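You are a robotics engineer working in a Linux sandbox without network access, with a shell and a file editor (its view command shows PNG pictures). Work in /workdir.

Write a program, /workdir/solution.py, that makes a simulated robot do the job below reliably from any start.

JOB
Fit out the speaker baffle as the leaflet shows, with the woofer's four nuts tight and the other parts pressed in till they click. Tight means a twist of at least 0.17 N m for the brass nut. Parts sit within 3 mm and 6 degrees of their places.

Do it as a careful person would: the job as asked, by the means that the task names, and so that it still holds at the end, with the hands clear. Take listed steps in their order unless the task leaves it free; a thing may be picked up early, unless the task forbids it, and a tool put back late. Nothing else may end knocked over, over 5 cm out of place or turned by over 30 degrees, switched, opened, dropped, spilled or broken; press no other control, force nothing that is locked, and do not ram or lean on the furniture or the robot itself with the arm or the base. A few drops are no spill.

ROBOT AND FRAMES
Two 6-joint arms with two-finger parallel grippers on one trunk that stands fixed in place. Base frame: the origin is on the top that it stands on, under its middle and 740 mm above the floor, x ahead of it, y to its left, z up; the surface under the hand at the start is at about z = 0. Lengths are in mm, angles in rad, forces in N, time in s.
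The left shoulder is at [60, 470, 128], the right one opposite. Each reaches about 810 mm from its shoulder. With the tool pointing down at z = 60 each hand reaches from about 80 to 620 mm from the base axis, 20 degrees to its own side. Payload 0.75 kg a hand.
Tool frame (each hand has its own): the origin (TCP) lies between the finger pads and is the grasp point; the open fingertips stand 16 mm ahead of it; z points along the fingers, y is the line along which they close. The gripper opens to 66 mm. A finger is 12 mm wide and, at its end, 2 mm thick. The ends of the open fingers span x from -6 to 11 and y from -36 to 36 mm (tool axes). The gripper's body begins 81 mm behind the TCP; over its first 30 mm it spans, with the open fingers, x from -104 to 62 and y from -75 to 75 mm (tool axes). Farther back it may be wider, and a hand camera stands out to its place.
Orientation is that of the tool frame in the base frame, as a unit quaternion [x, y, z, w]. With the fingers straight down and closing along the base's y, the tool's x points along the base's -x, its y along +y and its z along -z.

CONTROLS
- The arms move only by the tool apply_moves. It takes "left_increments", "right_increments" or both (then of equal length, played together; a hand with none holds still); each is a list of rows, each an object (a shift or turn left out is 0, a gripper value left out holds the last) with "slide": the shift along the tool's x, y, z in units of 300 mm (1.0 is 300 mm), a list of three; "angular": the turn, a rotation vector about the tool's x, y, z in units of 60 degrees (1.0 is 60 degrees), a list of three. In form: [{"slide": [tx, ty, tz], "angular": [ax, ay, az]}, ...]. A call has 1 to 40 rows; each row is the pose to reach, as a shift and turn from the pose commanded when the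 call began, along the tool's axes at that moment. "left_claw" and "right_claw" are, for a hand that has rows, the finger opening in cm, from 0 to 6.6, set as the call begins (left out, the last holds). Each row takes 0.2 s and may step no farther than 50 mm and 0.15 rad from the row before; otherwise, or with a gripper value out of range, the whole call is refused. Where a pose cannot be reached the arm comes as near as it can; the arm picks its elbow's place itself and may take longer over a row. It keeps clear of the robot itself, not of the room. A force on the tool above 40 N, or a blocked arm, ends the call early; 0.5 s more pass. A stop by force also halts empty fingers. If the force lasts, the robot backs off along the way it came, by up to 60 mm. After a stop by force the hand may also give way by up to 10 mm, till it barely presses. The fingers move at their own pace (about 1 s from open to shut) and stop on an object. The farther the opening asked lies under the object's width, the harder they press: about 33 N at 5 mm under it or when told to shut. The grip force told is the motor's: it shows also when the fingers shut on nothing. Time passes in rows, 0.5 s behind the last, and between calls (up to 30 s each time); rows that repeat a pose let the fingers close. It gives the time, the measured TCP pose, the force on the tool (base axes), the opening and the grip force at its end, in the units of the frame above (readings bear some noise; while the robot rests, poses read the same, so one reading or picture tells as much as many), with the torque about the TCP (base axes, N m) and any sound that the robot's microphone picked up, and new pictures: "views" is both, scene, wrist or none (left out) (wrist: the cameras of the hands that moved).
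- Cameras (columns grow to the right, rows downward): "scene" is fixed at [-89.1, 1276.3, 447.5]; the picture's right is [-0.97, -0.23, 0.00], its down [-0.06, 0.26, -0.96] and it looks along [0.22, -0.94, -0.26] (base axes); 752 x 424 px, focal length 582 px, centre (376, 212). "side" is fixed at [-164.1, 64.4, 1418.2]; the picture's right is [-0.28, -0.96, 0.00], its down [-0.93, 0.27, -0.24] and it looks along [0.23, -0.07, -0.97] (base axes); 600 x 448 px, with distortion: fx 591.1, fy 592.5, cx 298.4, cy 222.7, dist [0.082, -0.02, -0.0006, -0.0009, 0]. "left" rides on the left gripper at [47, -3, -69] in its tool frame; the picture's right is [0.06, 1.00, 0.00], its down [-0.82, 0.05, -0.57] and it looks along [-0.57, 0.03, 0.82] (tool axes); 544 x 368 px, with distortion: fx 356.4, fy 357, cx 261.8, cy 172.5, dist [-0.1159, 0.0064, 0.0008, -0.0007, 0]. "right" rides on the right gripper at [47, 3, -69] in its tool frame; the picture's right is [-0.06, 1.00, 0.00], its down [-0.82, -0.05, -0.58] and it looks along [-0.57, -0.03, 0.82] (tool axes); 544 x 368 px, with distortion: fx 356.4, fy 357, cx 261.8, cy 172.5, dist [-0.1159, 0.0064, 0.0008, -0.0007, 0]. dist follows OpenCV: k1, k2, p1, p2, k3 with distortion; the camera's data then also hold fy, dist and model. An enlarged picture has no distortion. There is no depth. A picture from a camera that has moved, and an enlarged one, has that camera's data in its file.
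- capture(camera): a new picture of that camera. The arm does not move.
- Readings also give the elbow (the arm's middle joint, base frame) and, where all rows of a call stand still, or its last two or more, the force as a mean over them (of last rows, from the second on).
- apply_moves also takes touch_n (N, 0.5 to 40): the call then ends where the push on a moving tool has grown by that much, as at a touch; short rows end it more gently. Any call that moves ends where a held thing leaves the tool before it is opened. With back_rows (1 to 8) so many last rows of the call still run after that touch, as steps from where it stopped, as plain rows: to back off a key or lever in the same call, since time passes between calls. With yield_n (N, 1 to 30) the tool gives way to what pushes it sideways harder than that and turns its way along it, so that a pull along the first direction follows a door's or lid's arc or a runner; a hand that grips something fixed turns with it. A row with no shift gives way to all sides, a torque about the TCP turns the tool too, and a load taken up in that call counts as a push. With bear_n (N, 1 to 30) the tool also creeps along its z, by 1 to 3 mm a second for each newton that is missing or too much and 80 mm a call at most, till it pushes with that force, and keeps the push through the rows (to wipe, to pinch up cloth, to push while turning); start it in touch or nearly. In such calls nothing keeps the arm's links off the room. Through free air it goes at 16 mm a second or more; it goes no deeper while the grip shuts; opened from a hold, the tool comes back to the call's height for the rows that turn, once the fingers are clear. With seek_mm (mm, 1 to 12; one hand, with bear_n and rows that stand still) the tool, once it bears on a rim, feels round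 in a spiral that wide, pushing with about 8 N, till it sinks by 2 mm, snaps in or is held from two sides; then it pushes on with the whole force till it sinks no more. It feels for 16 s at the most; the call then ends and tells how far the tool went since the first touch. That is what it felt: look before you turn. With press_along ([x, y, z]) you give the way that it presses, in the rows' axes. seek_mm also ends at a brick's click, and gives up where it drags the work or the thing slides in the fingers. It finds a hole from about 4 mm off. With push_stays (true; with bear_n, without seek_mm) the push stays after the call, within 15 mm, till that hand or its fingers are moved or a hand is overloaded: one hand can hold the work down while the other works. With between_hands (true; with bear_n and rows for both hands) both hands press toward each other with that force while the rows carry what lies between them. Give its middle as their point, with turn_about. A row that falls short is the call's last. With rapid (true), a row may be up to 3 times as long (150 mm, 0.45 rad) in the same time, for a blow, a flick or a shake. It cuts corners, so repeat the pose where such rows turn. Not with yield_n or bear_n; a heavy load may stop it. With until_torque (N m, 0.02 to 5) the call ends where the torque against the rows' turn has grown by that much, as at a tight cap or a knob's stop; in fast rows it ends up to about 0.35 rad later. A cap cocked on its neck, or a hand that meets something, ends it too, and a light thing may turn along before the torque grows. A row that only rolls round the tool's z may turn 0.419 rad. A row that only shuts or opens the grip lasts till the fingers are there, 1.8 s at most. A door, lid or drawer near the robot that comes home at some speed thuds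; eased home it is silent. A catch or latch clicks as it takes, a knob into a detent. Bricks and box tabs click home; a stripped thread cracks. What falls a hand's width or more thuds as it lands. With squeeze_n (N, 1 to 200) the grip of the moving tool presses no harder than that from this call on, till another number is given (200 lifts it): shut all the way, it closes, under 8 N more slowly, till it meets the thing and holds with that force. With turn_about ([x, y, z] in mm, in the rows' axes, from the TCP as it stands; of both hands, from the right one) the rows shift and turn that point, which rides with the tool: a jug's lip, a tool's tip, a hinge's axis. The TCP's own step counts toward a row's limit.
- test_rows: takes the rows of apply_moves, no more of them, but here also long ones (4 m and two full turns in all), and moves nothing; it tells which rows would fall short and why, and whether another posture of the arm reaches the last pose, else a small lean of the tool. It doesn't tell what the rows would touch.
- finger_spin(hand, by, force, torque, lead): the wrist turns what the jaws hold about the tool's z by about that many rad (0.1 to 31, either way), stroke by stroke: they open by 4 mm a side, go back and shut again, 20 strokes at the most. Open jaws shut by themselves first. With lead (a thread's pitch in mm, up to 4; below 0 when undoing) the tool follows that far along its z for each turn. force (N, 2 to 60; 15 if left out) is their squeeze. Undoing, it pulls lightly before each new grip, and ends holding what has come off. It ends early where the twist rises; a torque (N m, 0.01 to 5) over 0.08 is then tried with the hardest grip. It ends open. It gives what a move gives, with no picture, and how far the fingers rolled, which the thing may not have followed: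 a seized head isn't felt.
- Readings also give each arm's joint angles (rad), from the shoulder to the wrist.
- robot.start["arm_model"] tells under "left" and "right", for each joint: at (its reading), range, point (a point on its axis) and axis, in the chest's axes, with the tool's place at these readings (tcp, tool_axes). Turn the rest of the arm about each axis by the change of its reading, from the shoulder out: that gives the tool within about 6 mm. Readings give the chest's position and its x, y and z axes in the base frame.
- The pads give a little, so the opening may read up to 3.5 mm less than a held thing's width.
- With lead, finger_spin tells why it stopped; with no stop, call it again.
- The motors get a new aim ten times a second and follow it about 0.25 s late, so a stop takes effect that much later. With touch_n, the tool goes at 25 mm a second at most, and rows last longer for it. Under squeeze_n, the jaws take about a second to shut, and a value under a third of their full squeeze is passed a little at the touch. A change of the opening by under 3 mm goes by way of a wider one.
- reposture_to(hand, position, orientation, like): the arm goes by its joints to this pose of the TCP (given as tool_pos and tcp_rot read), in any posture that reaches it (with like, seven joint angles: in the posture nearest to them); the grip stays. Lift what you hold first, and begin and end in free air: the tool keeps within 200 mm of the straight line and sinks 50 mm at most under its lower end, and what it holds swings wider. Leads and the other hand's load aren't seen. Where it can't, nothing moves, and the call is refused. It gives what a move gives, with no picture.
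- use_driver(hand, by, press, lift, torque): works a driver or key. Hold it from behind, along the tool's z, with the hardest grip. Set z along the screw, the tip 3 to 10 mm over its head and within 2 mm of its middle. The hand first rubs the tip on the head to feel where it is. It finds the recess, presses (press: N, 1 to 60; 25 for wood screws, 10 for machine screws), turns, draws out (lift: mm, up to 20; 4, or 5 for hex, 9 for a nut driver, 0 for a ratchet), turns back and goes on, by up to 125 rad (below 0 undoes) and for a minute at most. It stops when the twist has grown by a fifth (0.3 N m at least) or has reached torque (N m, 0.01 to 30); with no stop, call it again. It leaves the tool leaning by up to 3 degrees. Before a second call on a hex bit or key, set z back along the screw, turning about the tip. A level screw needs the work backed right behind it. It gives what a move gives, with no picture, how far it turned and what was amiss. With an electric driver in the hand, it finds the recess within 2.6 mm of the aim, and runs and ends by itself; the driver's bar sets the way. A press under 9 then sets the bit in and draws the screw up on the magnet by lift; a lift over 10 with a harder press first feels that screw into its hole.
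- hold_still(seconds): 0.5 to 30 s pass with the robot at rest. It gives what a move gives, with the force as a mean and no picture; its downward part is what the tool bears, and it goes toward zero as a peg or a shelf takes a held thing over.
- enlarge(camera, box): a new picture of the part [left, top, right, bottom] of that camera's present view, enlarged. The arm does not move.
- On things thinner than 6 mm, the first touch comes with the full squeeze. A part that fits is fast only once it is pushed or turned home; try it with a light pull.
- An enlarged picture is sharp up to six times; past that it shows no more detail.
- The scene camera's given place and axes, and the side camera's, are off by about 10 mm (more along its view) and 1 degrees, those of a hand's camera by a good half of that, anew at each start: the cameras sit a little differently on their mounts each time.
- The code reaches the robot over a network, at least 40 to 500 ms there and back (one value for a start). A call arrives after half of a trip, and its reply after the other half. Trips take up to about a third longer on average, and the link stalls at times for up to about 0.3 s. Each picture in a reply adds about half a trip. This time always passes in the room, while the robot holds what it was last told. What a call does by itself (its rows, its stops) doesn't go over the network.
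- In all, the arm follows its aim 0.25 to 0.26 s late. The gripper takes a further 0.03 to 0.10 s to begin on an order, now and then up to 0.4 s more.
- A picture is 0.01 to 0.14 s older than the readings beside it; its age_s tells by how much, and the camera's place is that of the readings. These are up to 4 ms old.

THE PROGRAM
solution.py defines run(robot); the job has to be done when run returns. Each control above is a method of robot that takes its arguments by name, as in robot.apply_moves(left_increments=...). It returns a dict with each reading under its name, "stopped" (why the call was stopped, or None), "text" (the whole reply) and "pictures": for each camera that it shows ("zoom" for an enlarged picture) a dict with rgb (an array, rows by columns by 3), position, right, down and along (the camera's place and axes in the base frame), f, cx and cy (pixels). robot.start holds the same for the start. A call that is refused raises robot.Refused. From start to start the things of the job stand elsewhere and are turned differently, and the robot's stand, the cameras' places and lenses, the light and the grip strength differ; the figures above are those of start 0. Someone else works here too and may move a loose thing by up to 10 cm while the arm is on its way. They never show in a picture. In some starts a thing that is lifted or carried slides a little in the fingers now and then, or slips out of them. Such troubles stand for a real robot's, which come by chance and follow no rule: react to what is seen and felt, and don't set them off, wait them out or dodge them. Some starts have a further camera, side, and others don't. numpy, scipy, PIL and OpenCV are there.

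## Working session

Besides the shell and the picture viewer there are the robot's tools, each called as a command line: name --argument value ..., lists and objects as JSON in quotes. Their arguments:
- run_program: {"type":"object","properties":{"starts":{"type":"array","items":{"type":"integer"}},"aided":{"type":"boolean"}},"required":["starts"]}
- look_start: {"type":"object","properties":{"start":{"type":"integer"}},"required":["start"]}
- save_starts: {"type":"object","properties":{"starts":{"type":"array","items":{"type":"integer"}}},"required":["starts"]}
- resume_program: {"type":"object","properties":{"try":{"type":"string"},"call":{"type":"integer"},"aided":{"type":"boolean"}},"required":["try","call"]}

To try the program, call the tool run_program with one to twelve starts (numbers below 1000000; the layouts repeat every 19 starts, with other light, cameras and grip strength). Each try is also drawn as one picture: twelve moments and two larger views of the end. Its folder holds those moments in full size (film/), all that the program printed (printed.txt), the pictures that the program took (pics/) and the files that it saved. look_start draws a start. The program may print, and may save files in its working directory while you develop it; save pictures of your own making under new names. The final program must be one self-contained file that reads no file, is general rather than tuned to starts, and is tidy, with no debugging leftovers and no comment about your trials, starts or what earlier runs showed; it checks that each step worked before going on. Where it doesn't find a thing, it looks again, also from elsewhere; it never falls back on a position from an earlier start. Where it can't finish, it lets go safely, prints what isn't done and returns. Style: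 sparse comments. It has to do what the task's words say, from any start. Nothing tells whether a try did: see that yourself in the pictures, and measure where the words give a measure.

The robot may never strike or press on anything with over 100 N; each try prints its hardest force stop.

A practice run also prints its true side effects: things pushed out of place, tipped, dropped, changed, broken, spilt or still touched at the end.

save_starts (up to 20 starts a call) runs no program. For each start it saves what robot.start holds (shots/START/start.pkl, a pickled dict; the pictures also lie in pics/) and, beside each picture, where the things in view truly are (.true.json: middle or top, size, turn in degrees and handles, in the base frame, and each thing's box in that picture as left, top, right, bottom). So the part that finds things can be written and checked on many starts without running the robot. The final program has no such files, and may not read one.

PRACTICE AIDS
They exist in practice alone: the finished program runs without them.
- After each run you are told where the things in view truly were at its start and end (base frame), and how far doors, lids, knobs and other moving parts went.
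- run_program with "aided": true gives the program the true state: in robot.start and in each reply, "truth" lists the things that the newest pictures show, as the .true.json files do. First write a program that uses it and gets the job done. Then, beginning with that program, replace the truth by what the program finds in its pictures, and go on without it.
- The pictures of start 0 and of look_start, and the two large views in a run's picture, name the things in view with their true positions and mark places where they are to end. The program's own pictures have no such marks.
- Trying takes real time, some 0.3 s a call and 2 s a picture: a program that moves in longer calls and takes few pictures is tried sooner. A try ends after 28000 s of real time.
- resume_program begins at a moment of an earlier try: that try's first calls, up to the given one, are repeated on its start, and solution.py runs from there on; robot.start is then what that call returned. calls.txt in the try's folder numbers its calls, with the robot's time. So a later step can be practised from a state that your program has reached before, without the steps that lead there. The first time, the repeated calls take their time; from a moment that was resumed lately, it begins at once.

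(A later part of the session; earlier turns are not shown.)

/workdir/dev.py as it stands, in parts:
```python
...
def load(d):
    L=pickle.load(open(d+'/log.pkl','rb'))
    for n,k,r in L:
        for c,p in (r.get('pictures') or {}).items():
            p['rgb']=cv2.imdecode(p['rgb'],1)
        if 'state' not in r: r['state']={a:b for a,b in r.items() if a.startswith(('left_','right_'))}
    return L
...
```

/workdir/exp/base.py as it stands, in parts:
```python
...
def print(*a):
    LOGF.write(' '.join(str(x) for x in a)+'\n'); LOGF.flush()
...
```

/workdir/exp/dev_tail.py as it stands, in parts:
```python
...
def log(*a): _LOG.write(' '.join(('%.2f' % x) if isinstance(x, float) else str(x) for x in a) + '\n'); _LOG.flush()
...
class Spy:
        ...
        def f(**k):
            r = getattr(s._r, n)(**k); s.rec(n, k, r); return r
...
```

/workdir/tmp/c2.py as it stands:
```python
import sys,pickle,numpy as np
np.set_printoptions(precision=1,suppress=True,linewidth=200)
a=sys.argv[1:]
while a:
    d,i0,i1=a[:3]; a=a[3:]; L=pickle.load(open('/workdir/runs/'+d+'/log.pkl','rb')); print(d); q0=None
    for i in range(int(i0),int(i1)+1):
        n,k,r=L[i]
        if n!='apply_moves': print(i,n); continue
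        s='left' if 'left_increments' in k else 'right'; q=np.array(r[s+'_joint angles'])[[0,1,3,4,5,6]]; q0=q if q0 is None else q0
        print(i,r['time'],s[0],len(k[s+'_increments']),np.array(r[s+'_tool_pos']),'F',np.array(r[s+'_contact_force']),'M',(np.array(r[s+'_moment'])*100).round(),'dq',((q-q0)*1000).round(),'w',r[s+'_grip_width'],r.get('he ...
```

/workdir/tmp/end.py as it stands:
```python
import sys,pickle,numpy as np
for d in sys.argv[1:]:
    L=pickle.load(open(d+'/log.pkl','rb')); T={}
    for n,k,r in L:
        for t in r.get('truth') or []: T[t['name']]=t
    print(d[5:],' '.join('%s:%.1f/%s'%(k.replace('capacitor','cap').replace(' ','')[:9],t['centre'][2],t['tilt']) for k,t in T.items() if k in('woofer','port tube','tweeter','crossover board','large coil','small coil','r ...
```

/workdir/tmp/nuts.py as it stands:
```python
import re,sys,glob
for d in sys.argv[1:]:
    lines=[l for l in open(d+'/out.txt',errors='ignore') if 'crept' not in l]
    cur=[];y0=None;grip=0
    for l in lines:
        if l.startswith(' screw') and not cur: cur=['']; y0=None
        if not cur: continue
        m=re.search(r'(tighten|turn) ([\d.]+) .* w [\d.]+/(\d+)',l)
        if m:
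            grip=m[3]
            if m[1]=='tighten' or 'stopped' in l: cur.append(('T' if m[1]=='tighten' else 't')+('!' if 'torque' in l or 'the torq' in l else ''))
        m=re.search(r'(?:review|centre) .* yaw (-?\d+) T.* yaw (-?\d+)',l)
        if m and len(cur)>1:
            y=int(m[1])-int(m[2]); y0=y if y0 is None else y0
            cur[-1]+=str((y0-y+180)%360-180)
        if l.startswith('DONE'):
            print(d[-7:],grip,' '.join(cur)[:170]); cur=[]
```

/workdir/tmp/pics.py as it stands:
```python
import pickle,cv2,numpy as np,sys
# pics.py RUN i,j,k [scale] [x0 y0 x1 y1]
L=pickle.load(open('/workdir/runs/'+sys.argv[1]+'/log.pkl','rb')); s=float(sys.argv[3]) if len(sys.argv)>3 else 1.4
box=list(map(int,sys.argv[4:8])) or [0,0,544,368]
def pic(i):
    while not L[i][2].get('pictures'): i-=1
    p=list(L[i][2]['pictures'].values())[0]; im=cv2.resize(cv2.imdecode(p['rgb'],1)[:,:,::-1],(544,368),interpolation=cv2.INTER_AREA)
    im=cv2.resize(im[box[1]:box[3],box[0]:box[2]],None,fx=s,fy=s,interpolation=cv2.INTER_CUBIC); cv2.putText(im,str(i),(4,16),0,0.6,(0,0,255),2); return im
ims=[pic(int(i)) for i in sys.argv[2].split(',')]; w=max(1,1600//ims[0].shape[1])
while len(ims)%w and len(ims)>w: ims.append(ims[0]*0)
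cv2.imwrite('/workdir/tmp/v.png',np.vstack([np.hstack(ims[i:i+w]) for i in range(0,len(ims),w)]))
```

run_program --starts '[66,85,58,60,74,62,64,69,73,56]' --aided true

```text
start 66: the program ran to its end; ended at 2443 s after 1087 calls; force stops 0; side effects: none; picture: runs/030_start66/film.png
truly, at the start (base frame, mm): speaker baffle middle [385.0, -238.0, 29.0], turned -91.0 degrees; woofer middle [375.0, 45.0, 38.0], turned -86.0 degrees; brass nut middle [276.0, 71.0, 18.0], turned 119.0 degrees; brass nut middle [176.0, 188.0, 9.0], turned 65.0 degrees; brass nut middle [162.0, 93.0, 9.0], turned 136.0 degrees; brass nut middle [221.0, 109.0, 18.0], turned -120.0 degrees; tweeter middle [413.0, -515.0, 25.0], turned -90.0 degrees; port tube middle [350.0, -591.0, 42.0], turned 172.0 degrees; crossover board middle [342.0, -440.0, 22.0], turned -90.0 degrees; large coil middle [342.0, -510.0, 20.0], turned -90.0 degrees; small coil middle [107.0, -613.0, 9.0], turned -132.0 degrees; large capacitor middle [241.0, -642.0, 17.0], turned 7.0 degrees; small capacitor middle [294.0, -519.0, 22.0], turned 47.0 degrees; resistor middle [294.0, -588.0, 17.0], turned -40.0 degrees; red t-shirt middle [538.0, 268.0, 50.0]; laundry tub middle [535.0, 273.0, 40.0], turned -90.0 degrees
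truly, at the end (base frame, mm): speaker baffle middle [389.0, -234.0, 26.0], turned -92.0 degrees; woofer middle [393.0, -152.0, 59.0], turned 179.0 degrees; brass nut middle [340.0, -98.0, 44.0], turned 57.0 degrees; brass nut middle [446.0, -100.0, 39.0], turned 20.0 degrees; brass nut middle [338.0, -204.0, 44.0], turned 95.0 degrees; brass nut middle [443.0, -206.0, 39.0], turned 174.0 degrees; tweeter middle [413.0, -515.0, 25.0], turned -90.0 degrees; port tube middle [495.0, -252.0, 40.0], turned -29.0 degrees; crossover board middle [342.0, -440.0, 22.0], turned -90.0 degrees; large coil middle [342.0, -510.0, 20.0], turned -90.0 degrees; small coil middle [107.0, -613.0, 9.0], turned -132.0 degrees; large capacitor middle [241.0, -642.0, 17.0], turned 7.0 degrees; small capacitor middle [294.0, -519.0, 22.0], turned 47.0 degrees; resistor middle [294.0, -588.0, 17.0], turned -40.0 degrees; speaker board middle [330.0, -220.0, 5.0], turned -90.0 degrees; red t-shirt middle [538.0, 268.0, 50.0]
Stopped, because the port tube was not found.
Not done: port tube, tweeter, crossover board, large coil, small coil, resistor, small capacitor, large capacitor.

start 85: the program ran to its end; ended at 56 s after 17 calls; force stops 0; side effects: none; picture: runs/030_start85/film.png
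truly, at the start (base frame, mm): speaker baffle middle [385.0, -238.0, 29.0], turned -91.0 degrees; woofer middle [375.0, 45.0, 38.0], turned -86.0 degrees; brass nut middle [276.0, 71.0, 18.0], turned 119.0 degrees; brass nut middle [176.0, 188.0, 9.0], turned 65.0 degrees; brass nut middle [162.0, 93.0, 9.0], turned 136.0 degrees; brass nut middle [221.0, 109.0, 18.0], turned -120.0 degrees; tweeter middle [413.0, -515.0, 25.0], turned -90.0 degrees; port tube middle [350.0, -591.0, 42.0], turned 172.0 degrees; crossover board middle [342.0, -440.0, 22.0], turned -90.0 degrees; large coil middle [342.0, -510.0, 20.0], turned -90.0 degrees; small coil middle [107.0, -613.0, 9.0], turned -132.0 degrees; large capacitor middle [241.0, -642.0, 17.0], turned 7.0 degrees; small capacitor middle [294.0, -519.0, 22.0], turned 47.0 degrees; resistor middle [294.0, -588.0, 17.0], turned -40.0 degrees; red t-shirt middle [538.0, 268.0, 50.0]; speaker leaflet middle [614.0, -254.0, 133.0], turned -90.0 degrees
truly, at the end (base frame, mm): speaker baffle middle [385.0, -238.0, 29.0], turned -91.0 degrees; woofer middle [375.0, 45.0, 38.0], turned -86.0 degrees; brass nut middle [276.0, 71.0, 18.0], turned 119.0 degrees; brass nut middle [176.0, 188.0, 9.0], turned 65.0 degrees; brass nut middle [162.0, 93.0, 9.0], turned 136.0 degrees; brass nut middle [221.0, 109.0, 18.0], turned -120.0 degrees; tweeter middle [413.0, -515.0, 25.0], turned -90.0 degrees; port tube middle [350.0, -591.0, 42.0], turned 172.0 degrees; crossover board middle [342.0, -440.0, 22.0], turned -90.0 degrees; large coil middle [342.0, -510.0, 20.0], turned -90.0 degrees; small coil middle [107.0, -613.0, 9.0], turned -132.0 degrees; large capacitor middle [241.0, -642.0, 17.0], turned 7.0 degrees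; small capacitor middle [294.0, -519.0, 22.0], turned 47.0 degrees; resistor middle [294.0, -588.0, 17.0], turned -40.0 degrees; speaker board middle [330.0, -220.0, 5.0], turned -90.0 degrees; red t-shirt middle [538.0, 268.0, 50.0]
Stopped, because the baffle was not found.
Not done: woofer, brass nut, brass nut, brass nut, brass nut, port tube, tweeter, crossover board, large coil, small coil, resistor, small capacitor, large capacitor.

start 58: the program ran to its end; ended at 1370 s after 844 calls; force stops 0; side effects: none; picture: runs/030_start58/film.png
truly, at the start (base frame, mm): speaker baffle middle [315.0, 30.0, 29.0], turned -90.0 degrees; woofer middle [375.0, 295.0, 38.0], turned -86.0 degrees; brass nut middle [477.0, 150.0, 11.0], turned -87.0 degrees; brass nut middle [196.0, 389.0, 10.0], turned -9.0 degrees; brass nut middle [316.0, 465.0, 9.0], turned -83.0 degrees; brass nut middle [288.0, 390.0, 18.0], turned -157.0 degrees; tweeter middle [413.0, -265.0, 25.0], turned -90.0 degrees; port tube middle [393.0, -338.0, 42.0], turned -83.0 degrees; crossover board middle [342.0, -190.0, 22.0], turned -90.0 degrees; large coil middle [342.0, -260.0, 20.0], turned -90.0 degrees; small coil middle [273.0, -368.0, 9.0], turned -169.0 degrees; large capacitor middle [237.0, -440.0, 17.0], turned 165.0 degrees; small capacitor middle [166.0, -366.0, 13.0], turned -60.0 degrees; resistor middle [182.0, -324.0, 6.0], turned -66.0 degrees; speaker board middle [330.0, 30.0, 5.0], turned -90.0 degrees; speaker leaflet middle [599.0, 50.0, 133.0], turned -92.0 degrees
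truly, at the end (base frame, mm): speaker baffle middle [311.0, 36.0, 29.0], turned -90.0 degrees; woofer middle [310.0, 119.0, 62.0], turned -90.0 degrees; brass nut middle [258.0, 171.0, 44.0], turned 40.0 degrees; brass nut middle [258.0, 65.0, 44.0], turned -89.0 degrees; brass nut middle [364.0, 171.0, 44.0], turned -137.0 degrees; brass nut middle [364.0, 65.0, 44.0], turned 161.0 degrees; tweeter middle [299.0, 2.0, 39.0], turned -59.0 degrees; port tube middle [371.0, -6.0, 52.0], turned 69.0 degrees; crossover board middle [311.0, -83.0, 46.0], turned -90.0 degrees; large coil middle [375.0, -83.0, 56.0], turned -90.0 degrees; small coil middle [329.0, -83.0, 54.0], turned 144.0 degrees; large capacitor middle [291.0, -83.0, 62.0], turned -174.0 degrees; small capacitor middle [263.0, -83.0, 58.0], turned -67.0 degrees; resistor middle [236.0, -83.0, 52.0], turned -90.0 degrees; blue t-shirt middle [545.0, -464.0, 60.0]; red t-shirt middle [538.0, 518.0, 50.0]
The baffle is fitted out.

start 60: the program ran to its end; ended at 1479 s after 1077 calls; force stops 0; side effects: none; picture: runs/030_start60/film.png
truly, at the start (base frame, mm): speaker baffle middle [265.0, 180.0, 29.0], turned -90.0 degrees; woofer middle [325.0, 445.0, 38.0], turned -86.0 degrees; brass nut middle [197.0, 478.0, 18.0], turned -2.0 degrees; brass nut middle [65.0, 607.0, 9.0], turned 178.0 degrees; brass nut middle [389.0, 272.0, 18.0], turned -170.0 degrees; brass nut middle [247.0, 555.0, 18.0], turned 121.0 degrees; tweeter middle [363.0, -115.0, 25.0], turned -90.0 degrees; port tube middle [33.0, -198.0, 33.0], turned -129.0 degrees; crossover board middle [292.0, -40.0, 22.0], turned -90.0 degrees; large coil middle [250.0, -314.0, 11.0], turned 149.0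 degrees; small coil middle [302.0, -135.0, 18.0], turned -127.0 degrees; large capacitor middle [245.0, -168.0, 26.0], turned -90.0 degrees; small capacitor middle [192.0, -226.0, 13.0], turned -140.0 degrees; resistor middle [303.0, -184.0, 17.0], turned 159.0 degrees; speaker board middle [280.0, 180.0, 5.0], turned -90.0 degrees; blue t-shirt middle [495.0, -314.0, 60.0]
truly, at the end (base frame, mm): speaker baffle middle [262.0, 182.0, 29.0], turned -91.0 degrees; woofer middle [263.0, 265.0, 62.0], turned -90.0 degrees; brass nut middle [317.0, 317.0, 44.0], turned 41.0 degrees; brass nut middle [210.0, 212.0, 44.0], turned 23.0 degrees; tweeter middle [250.0, 149.0, 39.0], turned -67.0 degrees; port tube middle [322.0, 140.0, 52.0], turned 91.0 degrees; crossover board middle [261.0, 63.0, 46.0], turned -90.0 degrees; large coil middle [325.0, 63.0, 56.0], turned 179.0 degrees; small coil middle [279.0, 63.0, 54.0], turned -132.0 degrees; large capacitor middle [242.0, 63.0, 62.0], turned -119.0 degrees; small capacitor middle [213.0, 64.0, 58.0], turned -162.0 degrees; resistor middle [186.0, 64.0, 52.0], turned -91.0 degrees; blue t-shirt middle [495.0, -314.0, 60.0]; laundry tub middle [485.0, -313.0, 40.0], turned -90.0 degrees; speaker board middle [280.0, 180.0, 5.0], turned -90.0 degrees; red t-shirt middle [488.0, 668.0, 50.0]
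The baffle is fitted out.

start 74: the program ran to its end; ended at 1449 s after 881 calls; force stops 0; side effects: none; picture: runs/030_start74/film.png
truly, at the start (base frame, mm): speaker baffle middle [315.0, -220.0, 29.0], turned -90.0 degrees; woofer middle [345.0, 54.0, 38.0], turned -178.0 degrees; brass nut middle [137.0, -208.0, 9.0], turned -100.0 degrees; brass nut middle [103.0, 161.0, 9.0], turned -83.0 degrees; brass nut middle [282.0, 236.0, 9.0], turned 90.0 degrees; brass nut middle [237.0, 63.0, 18.0], turned -76.0 degrees; tweeter middle [413.0, -515.0, 25.0], turned -90.0 degrees; port tube middle [251.0, -708.0, 33.0], turned 49.0 degrees; crossover board middle [342.0, -440.0, 22.0], turned -90.0 degrees; large coil middle [305.0, -516.0, 20.0], turned -12.0 degrees; small coil middle [97.0, -584.0, 9.0], turned 15.0 degrees; large capacitor middle [339.0, -578.0, 26.0], turned -14.0 degrees; small capacitor middle [186.0, -542.0, 8.0], turned -98.0 degrees; resistor middle [295.0, -580.0, 17.0], turned 87.0 degrees; red t-shirt middle [538.0, 268.0, 50.0]; laundry tub middle [535.0, 273.0, 40.0], turned -90.0 degrees
truly, at the end (base frame, mm): speaker baffle middle [312.0, -222.0, 29.0], turned -88.0 degrees; woofer middle [310.0, -140.0, 62.0], turned 92.0 degrees; brass nut middle [364.0, -191.0, 44.0], turned -167.0 degrees; brass nut middle [258.0, -195.0, 44.0], turned -108.0 degrees; brass nut middle [360.0, -85.0, 44.0], turned 16.0 degrees; brass nut middle [254.0, -89.0, 44.0], turned -108.0 degrees; tweeter middle [301.0, -256.0, 39.0], turned -37.0 degrees; port tube middle [373.0, -262.0, 52.0], turned 133.0 degrees; crossover board middle [316.0, -341.0, 46.0], turned -88.0 degrees; large coil middle [380.0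, -339.0, 56.0], turned 7.0 degrees; small coil middle [334.0, -340.0, 54.0], turned 98.0 degrees; large capacitor middle [297.0, -342.0, 62.0], turned 79.0 degrees; small capacitor middle [268.0, -342.0, 58.0], turned -67.0 degrees; resistor middle [241.0, -343.0, 52.0], turned -88.0 degrees; speaker board middle [330.0, -220.0, 5.0], turned -90.0 degrees; red t-shirt middle [538.0, 268.0, 50.0]
The baffle is fitted out.

start 62: the program ran to its end; ended at 1349 s after 842 calls; force stops 0; side effects: none; picture: runs/030_start62/film.png
truly, at the start (base frame, mm): speaker baffle middle [315.0, 80.0, 29.0], turned -90.0 degrees; woofer middle [375.0, 345.0, 38.0], turned -86.0 degrees; brass nut middle [469.0, 70.0, 9.0], turned 68.0 degrees; brass nut middle [213.0, 373.0, 18.0], turned 145.0 degrees; brass nut middle [220.0, 521.0, 9.0], turned 46.0 degrees; brass nut middle [225.0, 477.0, 9.0], turned 4.0 degrees; tweeter middle [413.0, -215.0, 25.0], turned -90.0 degrees; port tube middle [118.0, -317.0, 19.0], turned -83.0 degrees; crossover board middle [342.0, -140.0, 22.0], turned -90.0 degrees; large coil middle [305.0, -207.0, 20.0], turned 167.0 degrees; small coil middle [252.0, -269.0, 18.0], turned 70.0 degrees; large capacitor middle [259.0, -321.0, 17.0], turned 151.0 degrees; small capacitor middle [258.0, -362.0, 13.0], turned -154.0 degrees; resistor middle [227.0, -203.0, 17.0], turned -87.0 degrees; speaker board middle [330.0, 80.0, 5.0], turned -90.0 degrees; speaker leaflet middle [595.0, 80.0, 133.0], turned -90.0 degrees
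truly, at the end (base frame, mm): speaker baffle middle [315.0, 80.0, 29.0], turned -90.0 degrees; woofer middle [316.0, 162.0, 62.0], turned -90.0 degrees; brass nut middle [368.0, 109.0, 44.0], turned -6.0 degrees; brass nut middle [262.0, 216.0, 44.0], turned 90.0 degrees; brass nut middle [262.0, 110.0, 44.0], turned -50.0 degrees; brass nut middle [368.0, 215.0, 44.0], turned -98.0 degrees; tweeter middle [302.0, 47.0, 39.0], turned -59.0 degrees; port tube middle [374.0, 38.0, 52.0], turned -65.0 degrees; crossover board middle [314.0, -39.0, 46.0], turned -90.0 degrees; large coil middle [378.0, -39.0, 56.0], turned 164.0 degrees; small coil middle [332.0, -39.0, 54.0], turned 60.0 degrees; large capacitor middle [295.0, -39.0, 62.0], turned 127.0 degrees; small capacitor middle [266.0, -38.0, 58.0], turned -173.0 degrees; resistor middle [239.0, -38.0, 52.0], turned -91.0 degrees; blue t-shirt middle [545.0, -414.0, 60.0]; laundry tub middle [535.0, -413.0, 40.0], turned -90.0 degrees
The baffle is fitted out.

start 64: the program ran to its end; ended at 1539 s after 900 calls; force stops 0; side effects: none; picture: runs/030_start64/film.png
truly, at the start (base frame, mm): speaker baffle middle [315.0, -20.0, 29.0], turned -90.0 degrees; woofer middle [375.0, 245.0, 38.0], turned -86.0 degrees; brass nut middle [467.0, 30.0, 9.0], turned 39.0 degrees; brass nut middle [172.0, 261.0, 9.0], turned -127.0 degrees; brass nut middle [146.0, 317.0, 9.0], turned -111.0 degrees; brass nut middle [312.0, 389.0, 9.0], turned -134.0 degrees; tweeter middle [413.0, -315.0, 25.0], turned -90.0 degrees; port tube middle [224.0, -477.0, 18.0], turned -172.0 degrees; crossover board middle [342.0, -240.0, 22.0], turned -90.0 degrees; large coil middle [338.0, -351.0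, 20.0], turned -123.0 degrees; small coil middle [287.0, -414.0, 13.0], turned -167.0 degrees; large capacitor middle [399.0, -383.0, 26.0], turned 17.0 degrees; small capacitor middle [213.0, -355.0, 22.0], turned 162.0 degrees; resistor middle [165.0, -126.0, 8.0], turned -161.0 degrees; red t-shirt middle [538.0, 468.0, 50.0]; laundry tub middle [535.0, 473.0, 40.0], turned -90.0 degrees
truly, at the end (base frame, mm): speaker baffle middle [315.0, -20.0, 29.0], turned -90.0 degrees; woofer middle [315.0, 62.0, 62.0], turned -90.0 degrees; brass nut middle [368.0, 9.0, 44.0], turned -53.0 degrees; brass nut middle [262.0, 115.0, 44.0], turned -154.0 degrees; brass nut middle [262.0, 9.0, 44.0], turned -156.0 degrees; brass nut middle [368.0, 115.0, 44.0], turned -121.0 degrees; tweeter middle [303.0, -54.0, 39.0], turned -54.0 degrees; port tube middle [375.0, -62.0, 52.0], turned 1.0 degrees; crossover board middle [315.0, -139.0, 46.0], turned -90.0 degrees; large coil middle [379.0, -139.0, 56.0], turned -137.0 degrees; small coil middle [333.0, -139.0, 54.0], turned -59.0 degrees; large capacitor middle [296.0, -139.0, 62.0], turned -47.0 degrees; small capacitor middle [267.0, -139.0, 58.0], turned 155.0 degrees; resistor middle [240.0, -139.0, 52.0], turned -90.0 degrees; blue t-shirt middle [545.0, -514.0, 60.0]; red t-shirt middle [538.0, 468.0, 50.0]
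The baffle is fitted out.

start 69: the program ran to its end; ended at 1314 s after 807 calls; force stops 0; side effects: none; picture: runs/030_start69/film.png
truly, at the start (base frame, mm): speaker baffle middle [265.0, -170.0, 29.0], turned -90.0 degrees; woofer middle [325.0, 95.0, 38.0], turned -86.0 degrees; brass nut middle [210.0, 30.0, 18.0], turned -90.0 degrees; brass nut middle [178.0, 185.0, 18.0], turned -75.0 degrees; brass nut middle [234.0, 234.0, 9.0], turned 21.0 degrees; brass nut middle [71.0, 181.0, 9.0], turned -145.0 degrees; tweeter middle [363.0, -465.0, 25.0], turned -90.0 degrees; port tube middle [317.0, -543.0, 42.0], turned -1.0 degrees; crossover board middle [292.0, -390.0, 22.0], turned -90.0 degrees; large coil middle [292.0, -460.0, 20.0], turned -90.0 degrees; small coil middle [103.0, -613.0, 9.0], turned -62.0 degrees; large capacitor middle [220.0, -578.0, 17.0], turned 175.0 degrees; small capacitor middle [208.0, -634.0, 13.0], turned -27.0 degrees; resistor middle [232.0, -525.0, 17.0], turned -179.0 degrees; red t-shirt middle [488.0, 318.0, 50.0]; laundry tub middle [485.0, 323.0, 40.0], turned -90.0 degrees
truly, at the end (base frame, mm): speaker baffle middle [263.0, -167.0, 29.0], turned -90.0 degrees; woofer middle [263.0, -85.0, 62.0], turned -91.0 degrees; brass nut middle [211.0, -32.0, 44.0], turned -110.0 degrees; brass nut middle [316.0, -139.0, 44.0], turned -22.0 degrees; brass nut middle [317.0, -33.0, 44.0], turned -18.0 degrees; brass nut middle [210.0, -138.0, 44.0], turned -146.0 degrees; tweeter middle [251.0, -201.0, 39.0], turned -34.0 degrees; port tube middle [323.0, -210.0, 52.0], turned -59.0 degrees; crossover board middle [262.0, -286.0, 46.0], turned -90.0 degrees; large coil middle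 [326.0, -287.0, 56.0], turned -70.0 degrees; small coil middle [280.0, -286.0, 54.0], turned 34.0 degrees; large capacitor middle [243.0, -287.0, 62.0], turned -127.0 degrees; small capacitor middle [214.0, -286.0, 58.0], turned 48.0 degrees; resistor middle [187.0, -286.0, 52.0], turned -90.0 degrees; red t-shirt middle [488.0, 318.0, 50.0]; laundry tub middle [485.0, 323.0, 40.0], turned -90.0 degrees
The baffle is fitted out.

start 73: the program ran to its end; ended at 1552 s after 781 calls; force stops 0; side effects: none; picture: runs/030_start73/film.png
truly, at the start (base frame, mm): speaker baffle middle [315.0, 180.0, 29.0], turned -90.0 degrees; woofer middle [375.0, 445.0, 38.0], turned -86.0 degrees; brass nut middle [350.0, 556.0, 18.0], turned 152.0 degrees; brass nut middle [129.0, 78.0, 9.0], turned -6.0 degrees; brass nut middle [478.0, 281.0, 9.0], turned -130.0 degrees; brass nut middle [253.0, 492.0, 18.0], turned -87.0 degrees; tweeter middle [463.0, 66.0, 23.0], turned -95.0 degrees; port tube middle [126.0, -177.0, 33.0], turned -105.0 degrees; crossover board middle [342.0, -40.0, 22.0], turned -90.0 degrees; large coil middle [342.0, -110.0, 20.0], turned -90.0 degrees; small coil middle [272.0, -263.0, 9.0], turned -92.0 degrees; large capacitor middle [262.0, -225.0, 11.0], turned -177.0 degrees; small capacitor middle [289.0, -155.0, 22.0], turned 160.0 degrees; resistor middle [334.0, -166.0, 17.0], turned -154.0 degrees; speaker board middle [330.0, 180.0, 5.0], turned -90.0 degrees; speaker leaflet middle [610.0, 160.0, 133.0], turned -90.0 degrees
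truly, at the end (base frame, mm): speaker baffle middle [313.0, 181.0, 29.0], turned -90.0 degrees; woofer middle [314.0, 263.0, 62.0], turned -90.0 degrees; brass nut middle [367.0, 316.0, 44.0], turned -163.0 degrees; brass nut middle [261.0, 210.0, 44.0], turned -7.0 degrees; brass nut middle [367.0, 210.0, 44.0], turned -37.0 degrees; brass nut middle [261.0, 316.0, 44.0], turned -144.0 degrees; tweeter middle [301.0, 147.0, 39.0], turned -113.0 degrees; port tube middle [373.0, 139.0, 52.0], turned -79.0 degrees; crossover board middle [313.0, 62.0, 46.0], turned -90.0 degrees; large coil middle [377.0, 62.0, 56.0], turned -83.0 degrees; small coil middle [331.0, 62.0, 54.0], turned -114.0 degrees; large capacitor middle [294.0, 63.0, 62.0], turned 116.0 degrees; small capacitor middle [265.0, 62.0, 58.0], turned -165.0 degrees; resistor middle [238.0, 62.0, 52.0], turned -90.0 degrees; speaker board middle [330.0, 180.0, 5.0], turned -90.0 degrees; blue t-shirt middle [545.0, -314.0, 60.0]
The baffle is fitted out.

start 56: the program ran to its end; ended at 1708 s after 918 calls; force stops 0; side effects: none; picture: runs/030_start56/film.png
truly, at the start (base frame, mm): speaker baffle middle [265.0, 230.0, 29.0], turned -90.0 degrees; woofer middle [325.0, 495.0, 38.0], turned -86.0 degrees; brass nut middle [124.0, 600.0, 9.0], turned -128.0 degrees; brass nut middle [248.0, 633.0, 9.0], turned -77.0 degrees; brass nut middle [317.0, 596.0, 18.0], turned -172.0 degrees; brass nut middle [48.0, 644.0, 9.0], turned 10.0 degrees; tweeter middle [255.0, -227.0, 16.0], turned 90.0 degrees; port tube middle [173.0, -232.0, 18.0], turned -180.0 degrees; crossover board middle [292.0, 10.0, 22.0], turned -90.0 degrees; large coil middle [292.0, -60.0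, 20.0], turned -90.0 degrees; small coil middle [180.0, -106.0, 18.0], turned -166.0 degrees; large capacitor middle [245.0, -118.0, 26.0], turned -90.0 degrees; small capacitor middle [383.0, 62.0, 22.0], turned 165.0 degrees; resistor middle [108.0, 275.0, 8.0], turned -71.0 degrees; speaker board middle [280.0, 230.0, 5.0], turned -90.0 degrees; blue t-shirt middle [495.0, -264.0, 60.0]
truly, at the end (base frame, mm): speaker baffle middle [254.0, 237.0, 29.0], turned -90.0 degrees; woofer middle [255.0, 318.0, 62.0], turned -90.0 degrees; brass nut middle [202.0, 372.0, 44.0], turned 128.0 degrees; brass nut middle [201.0, 266.0, 44.0], turned 146.0 degrees; brass nut middle [307.0, 266.0, 44.0], turned -137.0 degrees; brass nut middle [308.0, 372.0, 44.0], turned -111.0 degrees; tweeter middle [242.0, 203.0, 39.0], turned -46.0 degrees; port tube middle [314.0, 195.0, 52.0], turned 28.0 degrees; crossover board middle [253.0, 118.0, 46.0], turned -90.0 degrees; large coil middle [317.0, 118.0, 56.0], turned -77.0 degrees; small coil middle [271.0, 118.0, 54.0], turned -127.0 degrees; large capacitor middle [234.0, 118.0, 62.0], turned -54.0 degrees; small capacitor middle [205.0, 118.0, 58.0], turned 172.0 degrees; resistor middle [178.0, 118.0, 52.0], turned -91.0 degrees; speaker board middle [280.0, 230.0, 5.0], turned -90.0 degrees; blue t-shirt middle [495.0, -264.0, 60.0]
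The baffle is fitted out.
```

```bash
cd /workdir && rm -rf /tmp/src_bak11 && cp -r src /tmp/src_bak11 && for d in runs/030_*; do echo "== $d"; grep -a SETBACK $d/out.txt | cut -c1-150; done; python3 tmp/end.py runs/030_* 2>&1 | cut -c1-200; python3 tmp/nuts.py runs/030_*
```

```text
== runs/030_start56
SETBACK the right hand has no way there 1044.90 
SETBACK the right hand has no way there 1047.20 
SETBACK the right hand has no way there 1051.10 
SETBACK the right hand has no way there 1055.30 
SETBACK the tweeter was not taken 1059.50 
SETBACK the tweeter was not found 1157.20 
== runs/030_start58
== runs/030_start60
SETBACK the left hand fell short 200.00 
SETBACK the crossover board has moved 1076.00 
SETBACK the crossover board is not where it was 1110.70 
SETBACK the right hand was stopped 1254.10 stopped in row 1 (right hand): the held thing left the tool;=
== runs/030_start62
SETBACK the brass nut is not where it was 513.80 
== runs/030_start64
SETBACK the port tube is not where it was 967.00 
== runs/030_start66
SETBACK the right hand was stopped 688.50 stopped in row 10 (right hand): the held thing left the tool;=
SETBACK the brass nut is not where it was 723.20 
SETBACK the baffle is not where it was 1227.00 
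SETBACK the port tube is not in its place 1286.50 
SETBACK the port tube is not where it was 1318.00 
SETBACK the port tube is not where it was 1356.30 
SETBACK the port tube was not found 1478.50 
SETBACK the port tube was not found 1597.50 
SETBACK the port tube is not where it was 1779.50 
SETBACK the port tube has moved 1810.80 
SETBACK the port tube has moved 1835.50 
SETBACK the port tube is not where it was 1862.70 
SETBACK the port tube was not found 1988.20 
SETBACK the port tube was not found 2106.10 
SETBACK the port tube is not where it was 2284.80 
SETBACK the port tube was not found 2405.90 
== runs/030_start69
SETBACK the brass nut is not where it was 513.70 
== runs/030_start73
== runs/030_start74
== runs/030_start85
SETBACK the baffle was seen too seldom 11.00 
SETBACK the baffle was not found 18.80 
SETBACK the baffle was not found 34.70 
SETBACK the left hand has no way there 51.80 
SETBACK the left hand has no way there 54.00 
030_start56 woofer:62.0/0 tweeter:39.0/0 porttube:52.0/0 crossover:46.0/0 largecoil:56.0/0 smallcoil:54.0/0 largecap:62.0/0 smallcap:58.0/0 resistor:52.0/0
030_start58 woofer:62.0/0 tweeter:39.0/0 porttube:52.0/0 crossover:46.0/0 largecoil:56.0/0 smallcoil:54.0/0 largecap:62.0/0 smallcap:58.0/0 resistor:52.0/0
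030_start60 woofer:62.0/0 tweeter:39.0/0 porttube:52.0/0 crossover:46.0/0 largecoil:56.0/0 smallcoil:54.0/0 largecap:62.0/0 smallcap:58.0/0 resistor:52.0/0
030_start62 woofer:62.0/0 tweeter:39.0/0 porttube:52.0/0 crossover:46.0/0 largecoil:56.0/0 smallcoil:54.0/0 largecap:62.0/0 smallcap:58.0/0 resistor:52.0/0
030_start64 woofer:62.0/0 tweeter:39.0/0 porttube:52.0/0 crossover:46.0/0 largecoil:56.0/0 smallcoil:54.0/0 largecap:62.0/0 smallcap:58.0/0 resistor:52.0/0
030_start66 woofer:59.0/3 tweeter:25.0/0 porttube:40.0/140 crossover:22.0/0 largecoil:20.0/0 smallcoil:9.0/0 largecap:17.0/0 smallcap:22.0/0 resistor:17.0/0
030_start69 woofer:62.0/0 tweeter:39.0/0 porttube:52.0/0 crossover:46.0/0 largecoil:56.0/0 smallcoil:54.0/0 largecap:62.0/0 smallcap:58.0/0 resistor:52.0/0
030_start73 woofer:62.0/0 tweeter:39.0/0 porttube:52.0/0 crossover:46.0/0 largecoil:56.0/0 smallcoil:54.0/0 largecap:62.0/0 smallcap:58.0/0 resistor:52.0/0
030_start74 woofer:62.0/0 tweeter:39.0/0 porttube:52.0/0 crossover:46.0/0 largecoil:56.0/0 smallcoil:54.0/0 largecap:62.0/0 smallcap:58.0/0 resistor:52.0/0
030_start85 woofer:38.0/0 tweeter:25.0/0 porttube:42.0/0 crossover:22.0/0 largecoil:20.0/0 smallcoil:9.0/0 largecap:17.0/0 smallcap:22.0/0 resistor:17.0/0
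start56 32  t!0 T!6 T!
start56 33  t!0 T!10 T!
start56 33  t!0 T!19 T!
start56 33  t!0 T!1 T!
start58 23  t!0 T t!11 T12 t!12 T!
start58 24  t!0 T!4 T t!6 T!
start58 24  t!0 T t!4 T!6 T!
start58 24  t!0 T t!0 T t!6 T!
start60 20  t!0 T t!1 T2 t!4 T!
start60 21  t!0 T t!8 T9 t!11 T t!12 T t!12 T
start60 21  t!0 T t!5 T5 t!5 T6 t!6 T!
start60 21  t!0 T t!5 T t!5 T t!6 T!
start62 33  t!0 T!16 T!
start62 33  t!0 T!13 T!
start62 33  t!0 T!1 T!
start62 33  t!0 T!16 T!
start64 33  t!0 T!14 T!
start64 33  t!0 T!13 T!
start64 33  t!0 T!14 T!
start64 33  t!0 T!4 T!
start66 25  t!0 T t!10 T t!11 T!
start66 25  t!0 T t!6 T8 t!9 T!
start66 25  t!0 T t!16 T!17 T t!21 T!
start66 25  t!0 T t!6 T7 t!4 T5 t!-6 T!
start69 32  t!0 T!10 T!
start69 32  t!0 T!2 T!
start69 32  t!0 T!1 T!
start69 31  t!0 T!14 T!
start73 22  t!0 T t!12 T!13 T!
start73 22  t!0 T t!8 T t!9 T!
start73 22  t!0 T2 t!1 T!2 T!
start73 22  t!0 T6 t!9 T t!10 T t!11 T!
start74 24  t!0 T t!20 T!21 T!
start74 24  t!0 T t!4 T6 t!6 T!
start74 24  t!0 T8 t!9 T10 t!10 T!
start74 24  t!0 T t!4 T!5 T!
```

```bash
cd /workdir && cat runs/030_start85/out.txt | cut -c1-200; cat runs/030_start85/calls.txt | tr '\n' ';'; python3 tmp/pics.py 030_start85 1,2,4,6,8,10,12,14,16 0.8
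```

```text
sights [] shots []
SETBACK the baffle was seen too seldom 11.00 
SETBACK the baffle was not found 18.80 
SETBACK the baffle was not found 34.70 
SETBACK the left hand has no way there 51.80 
SETBACK the left hand has no way there 54.00 
END 56.20
1 0.2 s capture;2 0.6 s capture;3 11.0 s apply_moves;4 17.7 s apply_moves;5 18.8 s apply_moves;6 19.1 s capture;7 19.4 s capture;8 33.5 s apply_moves;9 34.7 s apply_moves;10 34.9 s capture;11 35.3 s capture;12 50.6 s apply_moves;13 51.8 s apply_moves;14 52.9 s apply_moves;15 54.0 s apply_moves;16 55.0 s apply_moves;17 56.2 s apply_moves;
```

```bash
cd /workdir && python3 tmp/c2.py 030_start85 1 16 | cut -c1-200; python3 - <<'E'
import pickle,cv2,numpy as np
L=pickle.load(open('/workdir/runs/030_start85/log.pkl','rb'))
print([(i,l[0],list(l[2].get('pictures',{}))) for i,l in enumerate(L) if l[2].get('pictures')])
print(L[0][2]['left_tool_pos'],L[0][2]['right_tool_pos'])
ims=[cv2.imdecode(list(L[i][2]['pictures'].values())[0]['rgb'],1) for i in (1,2,6,7)]
cv2.imwrite('tmp/v.png',np.vstack([np.hstack(ims[:2]),np.hstack(ims[2:])]))
E
```

```text
030_start85
1 capture
2 capture
3 11.0 r 8 [ 270.3 -437.4  252.6] F [5.1 1.2 2.6] M [-3. 11.  0.] dq [0. 0. 0. 0. 0. 0.] w 66.1  
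4 17.7 l 1 [396.6 469.6 300.6] F [0.1 0.1 0.5] M [-1. -2. -1.] dq [-115.  222. -434.  -44. -117. -122.] w 65.8  
5 18.8 l 2 [396.6 469.6 300.6] F [-0.7 -0.8 -0.5] M [-1. -4.  2.] dq [-115.  222. -434.  -44. -117. -122.] w 65.8  
6 capture
7 capture
8 33.5 l 1 [396.5 469.6 300.5] F [0.1 0.2 0.4] M [-3.  0. -2.] dq [-115.  222. -434.  -44. -117. -122.] w 65.8  
9 34.7 l 2 [396.5 469.6 300.5] F [0.8 0.  0. ] M [-1. -2.  3.] dq [-115.  222. -434.  -44. -117. -122.] w 65.8  
10 capture
11 capture
12 50.6 l 1 [396.5 469.7 300.4] F [-0.7 -0.6  0. ] M [-2.  2. -3.] dq [-115.  222. -434.  -44. -117. -122.] w 65.8  
13 51.8 l 2 [396.5 469.7 300.4] F [ 1.2 -0.4  1. ] M [ 1. -1. -1.] dq [-115.  222. -434.  -44. -117. -122.] w 65.8  
14 52.9 l 1 [396.5 469.7 300.4] F [ 0.7 -0.6 -0.3] M [2. 1. 1.] dq [-115.  222. -434.  -44. -117. -122.] w 65.8  
15 54.0 l 2 [396.5 469.7 300.4] F [ 0.8  0.1 -0.8] M [-1.  0.  1.] dq [-115.  222. -434.  -44. -117. -122.] w 65.8  
16 55.0 l 1 [396.5 469.7 300.4] F [-0.2 -0.3 -0.2] M [-1.  0.  0.] dq [-115.  222. -434.  -44. -117. -122.] w 65.8  
[(0, 'start', ['scene', 'right', 'left', 'side']), (1, 'capture', ['left']), (2, 'capture', ['right']), (6, 'capture', ['left']), (7, 'capture', ['right']), (10, 'capture', ['left']), (11, 'capture', ['right'])]
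[396.9, 469.5, 300.6] [374.2, -419.7, 306.2]
```

View /workdir/tmp/v.png

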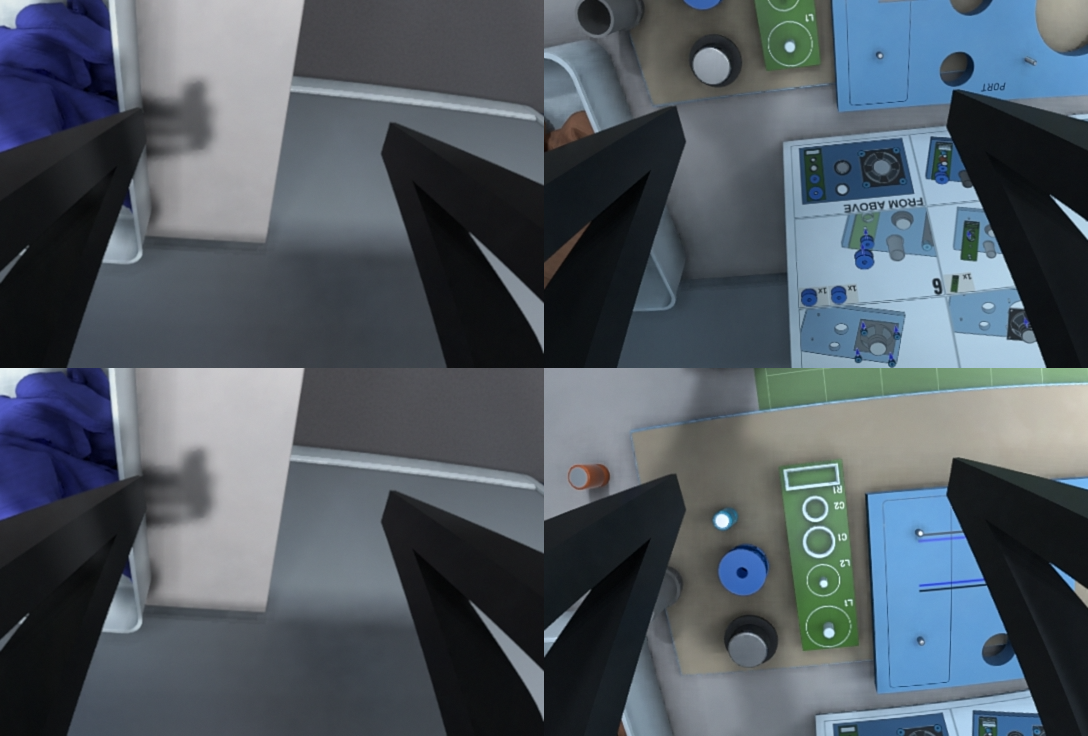

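```bash
cd /workdir && grep -av crept runs/030_start56/out.txt | cut -c1-200 | grep -a -B8 -A14 "no way there 1044"; echo ======; grep -av crept runs/030_start66/out.txt | cut -c1-200 | awk '/DONE brass nut/{n++} n>=4' | head -60
```

```text
 in hand [ 0.   0.1 -0.2  0.   0.  -0. ] [ 1.2  0.1 35.6] 0.71 196 32.70
 carrier [1.1 0.7 0.2] yaw -90.16 z 9.14 tilt [0. 0.] 0.91 52 0.90 52
 in hand [ 0. -0.  0.  0.  0. -0.] [ 1.2  0.1 35.6] 0.71 197 32.70
 carrier [-0.  -0.3 -0.1] yaw -89.95 z 9.09 tilt [0. 0.] 0.92 42 0.92 42
 hover [ 0.2  0.2 28.1] [ 0.3  0.1 -0.1] F[-0.1  0.7  0.7] Mz 0.00 w 32.7/33 t 1014 
 carrier [ 0.2 -0.2 -0.3] yaw -90.11 z 8.80 tilt [0. 0.] 0.75 327 0.88 48
 review [-0.2  0.1 -0. ] tilt 0.07 0.73 279 T[314, 195, 52] tilt 0 yaw 28 T[254, 237, 29] tilt 0 yaw -90
DONE port tube clicks 1 1039.60
SETBACK the right hand has no way there 1044.90 
SETBACK the right hand has no way there 1047.20 
SETBACK the right hand has no way there 1051.10 
SETBACK the right hand has no way there 1055.30 
SETBACK the tweeter was not taken 1059.50 
 candidates crossover board [(1.25, [297.0, 12.0, 23.0], 1), (0.66, [178.0, 303.0, 12.0], 2), (0.61, [179.0, 234.0, 14.0], 1)]
 candidates large coil [(1.58, [297.0, -59.0, 20.0], 1)]
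 candidates small coil []
 candidates tweeter []
 candidates large capacitor [(0.8, [143.0, 271.0, 5.0], 91), (0.8, [167.0, 209.0, 11.0], 89), (0.75, [166.0, 351.0, 10.0], 89)]
 candidates resistor [(1.3, [111.0, 276.0, 8.0], 0), (0.76, [86.0, -23.0, 7.0], 0), (0.72, [166.0, 57.0, 14.0], 90)]
 candidates small capacitor [(0.89, [388.0, 64.0, 21.0], 1)]
SETBACK the tweeter was not found 1157.20 
 candidates crossover board [(1.25, [295.0, 12.0, 24.0], 0), (0.62, [178.0, 263.0, 12.0], 1)]
 candidates large coil [(1.74, [295.0, -56.0, 20.0], 1)]
======
DONE brass nut clicks 0 1164.40
 recognise port tube moved [ 0.2 -0.6 -0.6] foot [ 337.6 -595.6    9.3] tilt 0.27 0.51 340
  truth T[350, -591, 42] tilt 0 yaw 172 1175.80
port tube right final 1.31 lean 0.00 to [42.  60.  10.3] tilt 0.00 t 1175.80
 before grasp [-0.1  0.2  0.4  0.   0.  -0. ] 0.64 179 T[350, -591, 42] tilt 0 yaw 172
 gripped 33.00 of 34 [-0.5  0.2  0.2] F[ 0.8 -2.3  4.8] Mz -0.04 w 33.0/25 t 1190 
 in hand [-0.5  0.3 -0.1 -0.2 -0.4 -0. ] [ 1.8  0.3 37.5] 0.67 142 33.00
 carrier [-2.6 -3.2  0.1] yaw -93.06 z 10.14 tilt [2.6 1.4] 0.73 42 0.75 19
 in hand [ 0.  0.  0. -0.  0. -0.] [ 1.8  0.3 37.5] 0.70 141 33.00
 carrier [ 0.7  0.4 -0.6] yaw -93.43 z 9.56 tilt [2.6 1.3] 0.79 31 0.77 10
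 hover [ 1.3  0.5 27.3] [ 0.   0.  -0.2] F[ 5.   2.9 -0.1] Mz 0.01 w 33.0/25 t 1199 
 CARRIER LOST 0.31 213
 CARRIER LOST 0.31 163
SETBACK the baffle is not where it was 1227.00 
 carrier [-0.6  1.7 -6.2] yaw -93.82 z 7.05 tilt [ 2.8 -3. ] 0.34 207 0.27 34
 review [-0.3 -0.4 -0.3] tilt 4.81 0.26 145 T[495, -252, 40] tilt 140 yaw -29 T[389, -234, 26] tilt 3 yaw -92
SETBACK the port tube is not in its place 1286.50 
DONE port tube clicks 0 1289.80
 recognise port tube moved [  6.1 -14.3 -27.7] foot [ 443.  -332.7   22. ] tilt 98.21 0.30 184
  truth T[495, -252, 40] tilt 140 yaw -29 1293.90
 candidates port tube [(0.8, [395.0, -432.0, 27.0], 88)]
SETBACK the port tube is not where it was 1318.00 
 recognise port tube moved [ -6.7 -18.5  17.2] foot [ 388.7 -424.    64.2] tilt 126.94 0.42 368
  truth T[495, -252, 40] tilt 140 yaw -29 1329.70
 recognise port tube moved [-16.9   5.1  -1.6] foot [ 371.1 -445.3   75.8] tilt 179.84 0.25 281
  truth T[495, -252, 40] tilt 140 yaw -29 1339.60
 candidates port tube []
SETBACK the port tube is not where it was 1356.30 
 candidates crossover board [(1.12, [331.0, -444.0, 23.0], 0)]
 candidates large coil [(1.64, [330.0, -514.0, 20.0], 1)]
 candidates small coil [(1.28, [93.0, -614.0, 10.0], 1), (0.89, [300.0, -90.0, 23.0], 91)]
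 candidates tweeter [(0.9, [401.0, -520.0, 25.0], 0)]
 candidates large capacitor [(0.94, [227.0, -645.0, 18.0], 1), (0.88, [301.0, -197.0, 16.0], 92), (0.75, [303.0, -112.0, 20.0], 91)]
 candidates resistor [(1.25, [281.0, -591.0, 18.0], 1), (1.06, [367.0, -88.0, 35.0], 90), (1.01, [366.0, -89.0, 38.0], 90)]
 candidates small capacitor [(0.88, [332.0, -99.0, 42.0], 0), (0.76, [282.0, -522.0, 23.0], 0), (0.7, [301.0, -142.0, 40.0], 90)]
 candidates port tube []
SETBACK the port tube was not found 1478.50 
 candidates crossover board [(1.12, [331.0, -444.0, 21.0], 0)]
 candidates large coil [(1.63, [331.0, -514.0, 22.0], 1)]
 candidates small coil [(0.92, [103.0, -618.0, 11.0], 0), (0.9, [474.0, -95.0, 15.0], 90)]
 candidates tweeter [(0.95, [400.0, -520.0, 26.0], 1)]
 candidates large capacitor [(1.0, [227.0, -645.0, 16.0], 1), (0.88, [300.0, -203.0, 20.0], 91), (0.84, [297.0, -264.0, 19.0], 91)]
 candidates resistor [(1.25, [281.0, -592.0, 19.0], 0), (1.18, [369.0, -88.0, 35.0], 90), (0.73, [393.0, -395.0, 32.0], 89)]
 candidates small capacitor [(0.88, [337.0, -100.0, 40.0], 90), (0.83, [283.0, -522.0, 22.0], 0)]
 candidates port tube []
SETBACK the port tube was not found 1597.50 
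 candidates crossover board [(1.13, [331.0, -444.0, 22.0], 1)]
 candidates large coil [(1.78, [331.0, -514.0, 21.0], 1)]
 candidates small coil [(1.25, [93.0, -614.0, 10.0], 1)]
 candidates tweeter [(0.9, [401.0, -520.0, 24.0], 0)]
 candidates large capacitor [(1.06, [227.0, -645.0, 17.0], 1), (0.88, [302.0, -143.0, 20.0], 91), (0.79, [295.0, -287.0, 21.0], 89)]
 candidates resistor [(1.22, [282.0, -591.0, 17.0], 1), (0.99, [397.0, -91.0, 36.0], 90), (0.9, [323.0, -175.0, 41.0], 0)]
 candidates small capacitor [(0.92, [332.0, -101.0, 44.0], 0), (0.91, [283.0, -521.0, 25.0], 0)]
 candidates port tube [(0.38, [393.0, -445.0, 38.0], 2)]
 recognise port tube moved [-19.8  -8.1 -10. ] foot [ 340. -452.   30.] tilt 93.03 0.26 243
  truth T[495, -252, 40] tilt 140 yaw -29 1763.10
 candidates port tube [(0.72, [231.0, -444.0, 28.0], 92)]
SETBACK the port tube is not where it was 1779.50 
 recognise port tube moved [-13.4   3.    4.8] foot [ 244.9 -441.5   51.4] tilt 123.35 0.49 366
  truth T[495, -252, 40] tilt 140 yaw -29 1791.30
```

```bash
cd /workdir && ls runs/030_start66 | grep -E "port" | sort -t_ -k2 -n | head -12 | tr '\n' ' '; grep -a -A40 "hover \[ 1.3  0.5 27.3" runs/030_start66/out.txt | grep -a crept | cut -c1-140; python3 - <<'E'
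import cv2, numpy as np, glob,re
d='/workdir/runs/030_start66/'
fs=sorted(glob.glob(d+'o_*port_tube.jpg'),key=lambda f:int(re.search(r'o_(\d+)',f)[1]))[2:8]
print([f[-28:] for f in fs])
ims=[cv2.resize(cv2.imread(f),(640,433)) for f in fs]
cv2.imwrite('/workdir/tmp/v.png',np.vstack([np.hstack(ims[:3]),np.hstack(ims[3:])]))
E
```

```text
o_567_seeport_tube.jpg o_569_preport_tube.jpg o_574_hoverport_tube.jpg o_576_hoverport_tube.jpg o_602_lostport_tube.jpg o_604_lostport_tube.jpg o_626_hoverport_tube.jpg o_626_reviewport_tube.jpg o_630_seeport_tube.jpg o_640_seeport_tube.jpg o_642_seeport_tube.jpg o_812_seeport_tube.jpg   crept [ 0.9  0.1 23.9] met 0.00 F[0.8 0.7 2.7] Mz 0.02 w 33.0/25 t 1202 
  crept [ 0.2  0.1 22.6] met -0.45 F[ 2.  -0.1  1.8] Mz -0.01 w 33.0/25 t 1202 
  crept [-0.1 -0.3 20.6] met 0.00 F[0.5 0.6 1.9] Mz 0.06 w 33.0/25 t 1204 
  crept [-0.4 -0.4 17.4] met -1.05 F[-1.9 -1.9  0.8] Mz -0.01 w 33.0/25 t 1204 
  crept [-0.8 -0.7 16.2] met -0.70 F[-2.3 -0.8  1.1] Mz -0.05 w 33.0/25 t 1205 
  crept [ 0.3 -0.2 14.1] met 0.15 F[1.6 1.3 2. ] Mz -0.08 w 33.0/24 t 1206 
  crept [ 0.6 -0.  13.7] met 1.00 F[2.2 1.1 2.9] Mz -0.04 w 33.0/25 t 1207 
  crept [-0.3 -0.3 11.9] met -0.80 F[1.5 0.2 1.1] Mz -0.04 w 33.0/25 t 1208 
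  crept [ 0.2 -0.2 11. ] met 0.50 F[1.2 0.1 2.4] Mz -0.02 w 33.0/25 t 1209 
  crept [0.5 0.1 9.8] met 0.70 F[1.5 0.4 2.6] Mz -0.01 w 33.0/25 t 1210 
  crept [ 0.3 -0.1  8.9] met 3.10 F[1.2 0.5 5. ] Mz -0.04 w 33.0/26 t 1211 
  crept [ 0.3 -0.1  8.8] met 6.10 F[0.7 0.8 8. ] Mz -0.03 w 33.0/25 t 1212 
  crept [0.4 0.  8.6] met 8.70 F[ 0.3  0.4 10.6] Mz 0.02 w 33.0/25 t 1213 
  crept [0.6 0.  8.3] met 10.50 F[ 2.9  0.9 12.4] Mz 0.01 w 33.0/25 t 1214 
  crept [0.9 0.4 7.7] met 14.60 F[ 5.2  2.9 16.5] Mz -0.02 w 33.0/25 t 1215 
  crept [1.2 0.7 7.2] met 15.70 F[ 4.5  3.1 17.6] Mz -0.09 w 33.0/25 t 1216 
  crept [1.3 1.3 6.6] met 17.10 F[ 4.1  3.7 19. ] Mz -0.01 w 33.0/25 t 1217 
  crept [1.4 1.7 5.5] met 18.90 F[ 8.1  4.4 20.8] Mz -0.03 w 33.1/25 t 1218 
  crept [1.6 2.  4.5] met 21.40 F[ 9.1  6.3 23.3] Mz -0.03 w 33.2/25 t 1219 
  crept [1.7 2.1 3.6] met 21.50 F[ 8.8  6.5 23.4] Mz 0.04 w 32.7/25 t 1220 
  crept [1.8 2.6 2.9] met 26.00 F[10.   6.8 27.9] Mz 0.05 w 32.7/25 t 1220 
['t66/o_574_hoverport_tube.jpg', 't66/o_576_hoverport_tube.jpg', 'rt66/o_602_lostport_tube.jpg', 'rt66/o_604_lostport_tube.jpg', '66/o_626_reviewport_tube.jpg', 't66/o_626_hoverport_tube.jpg']
```

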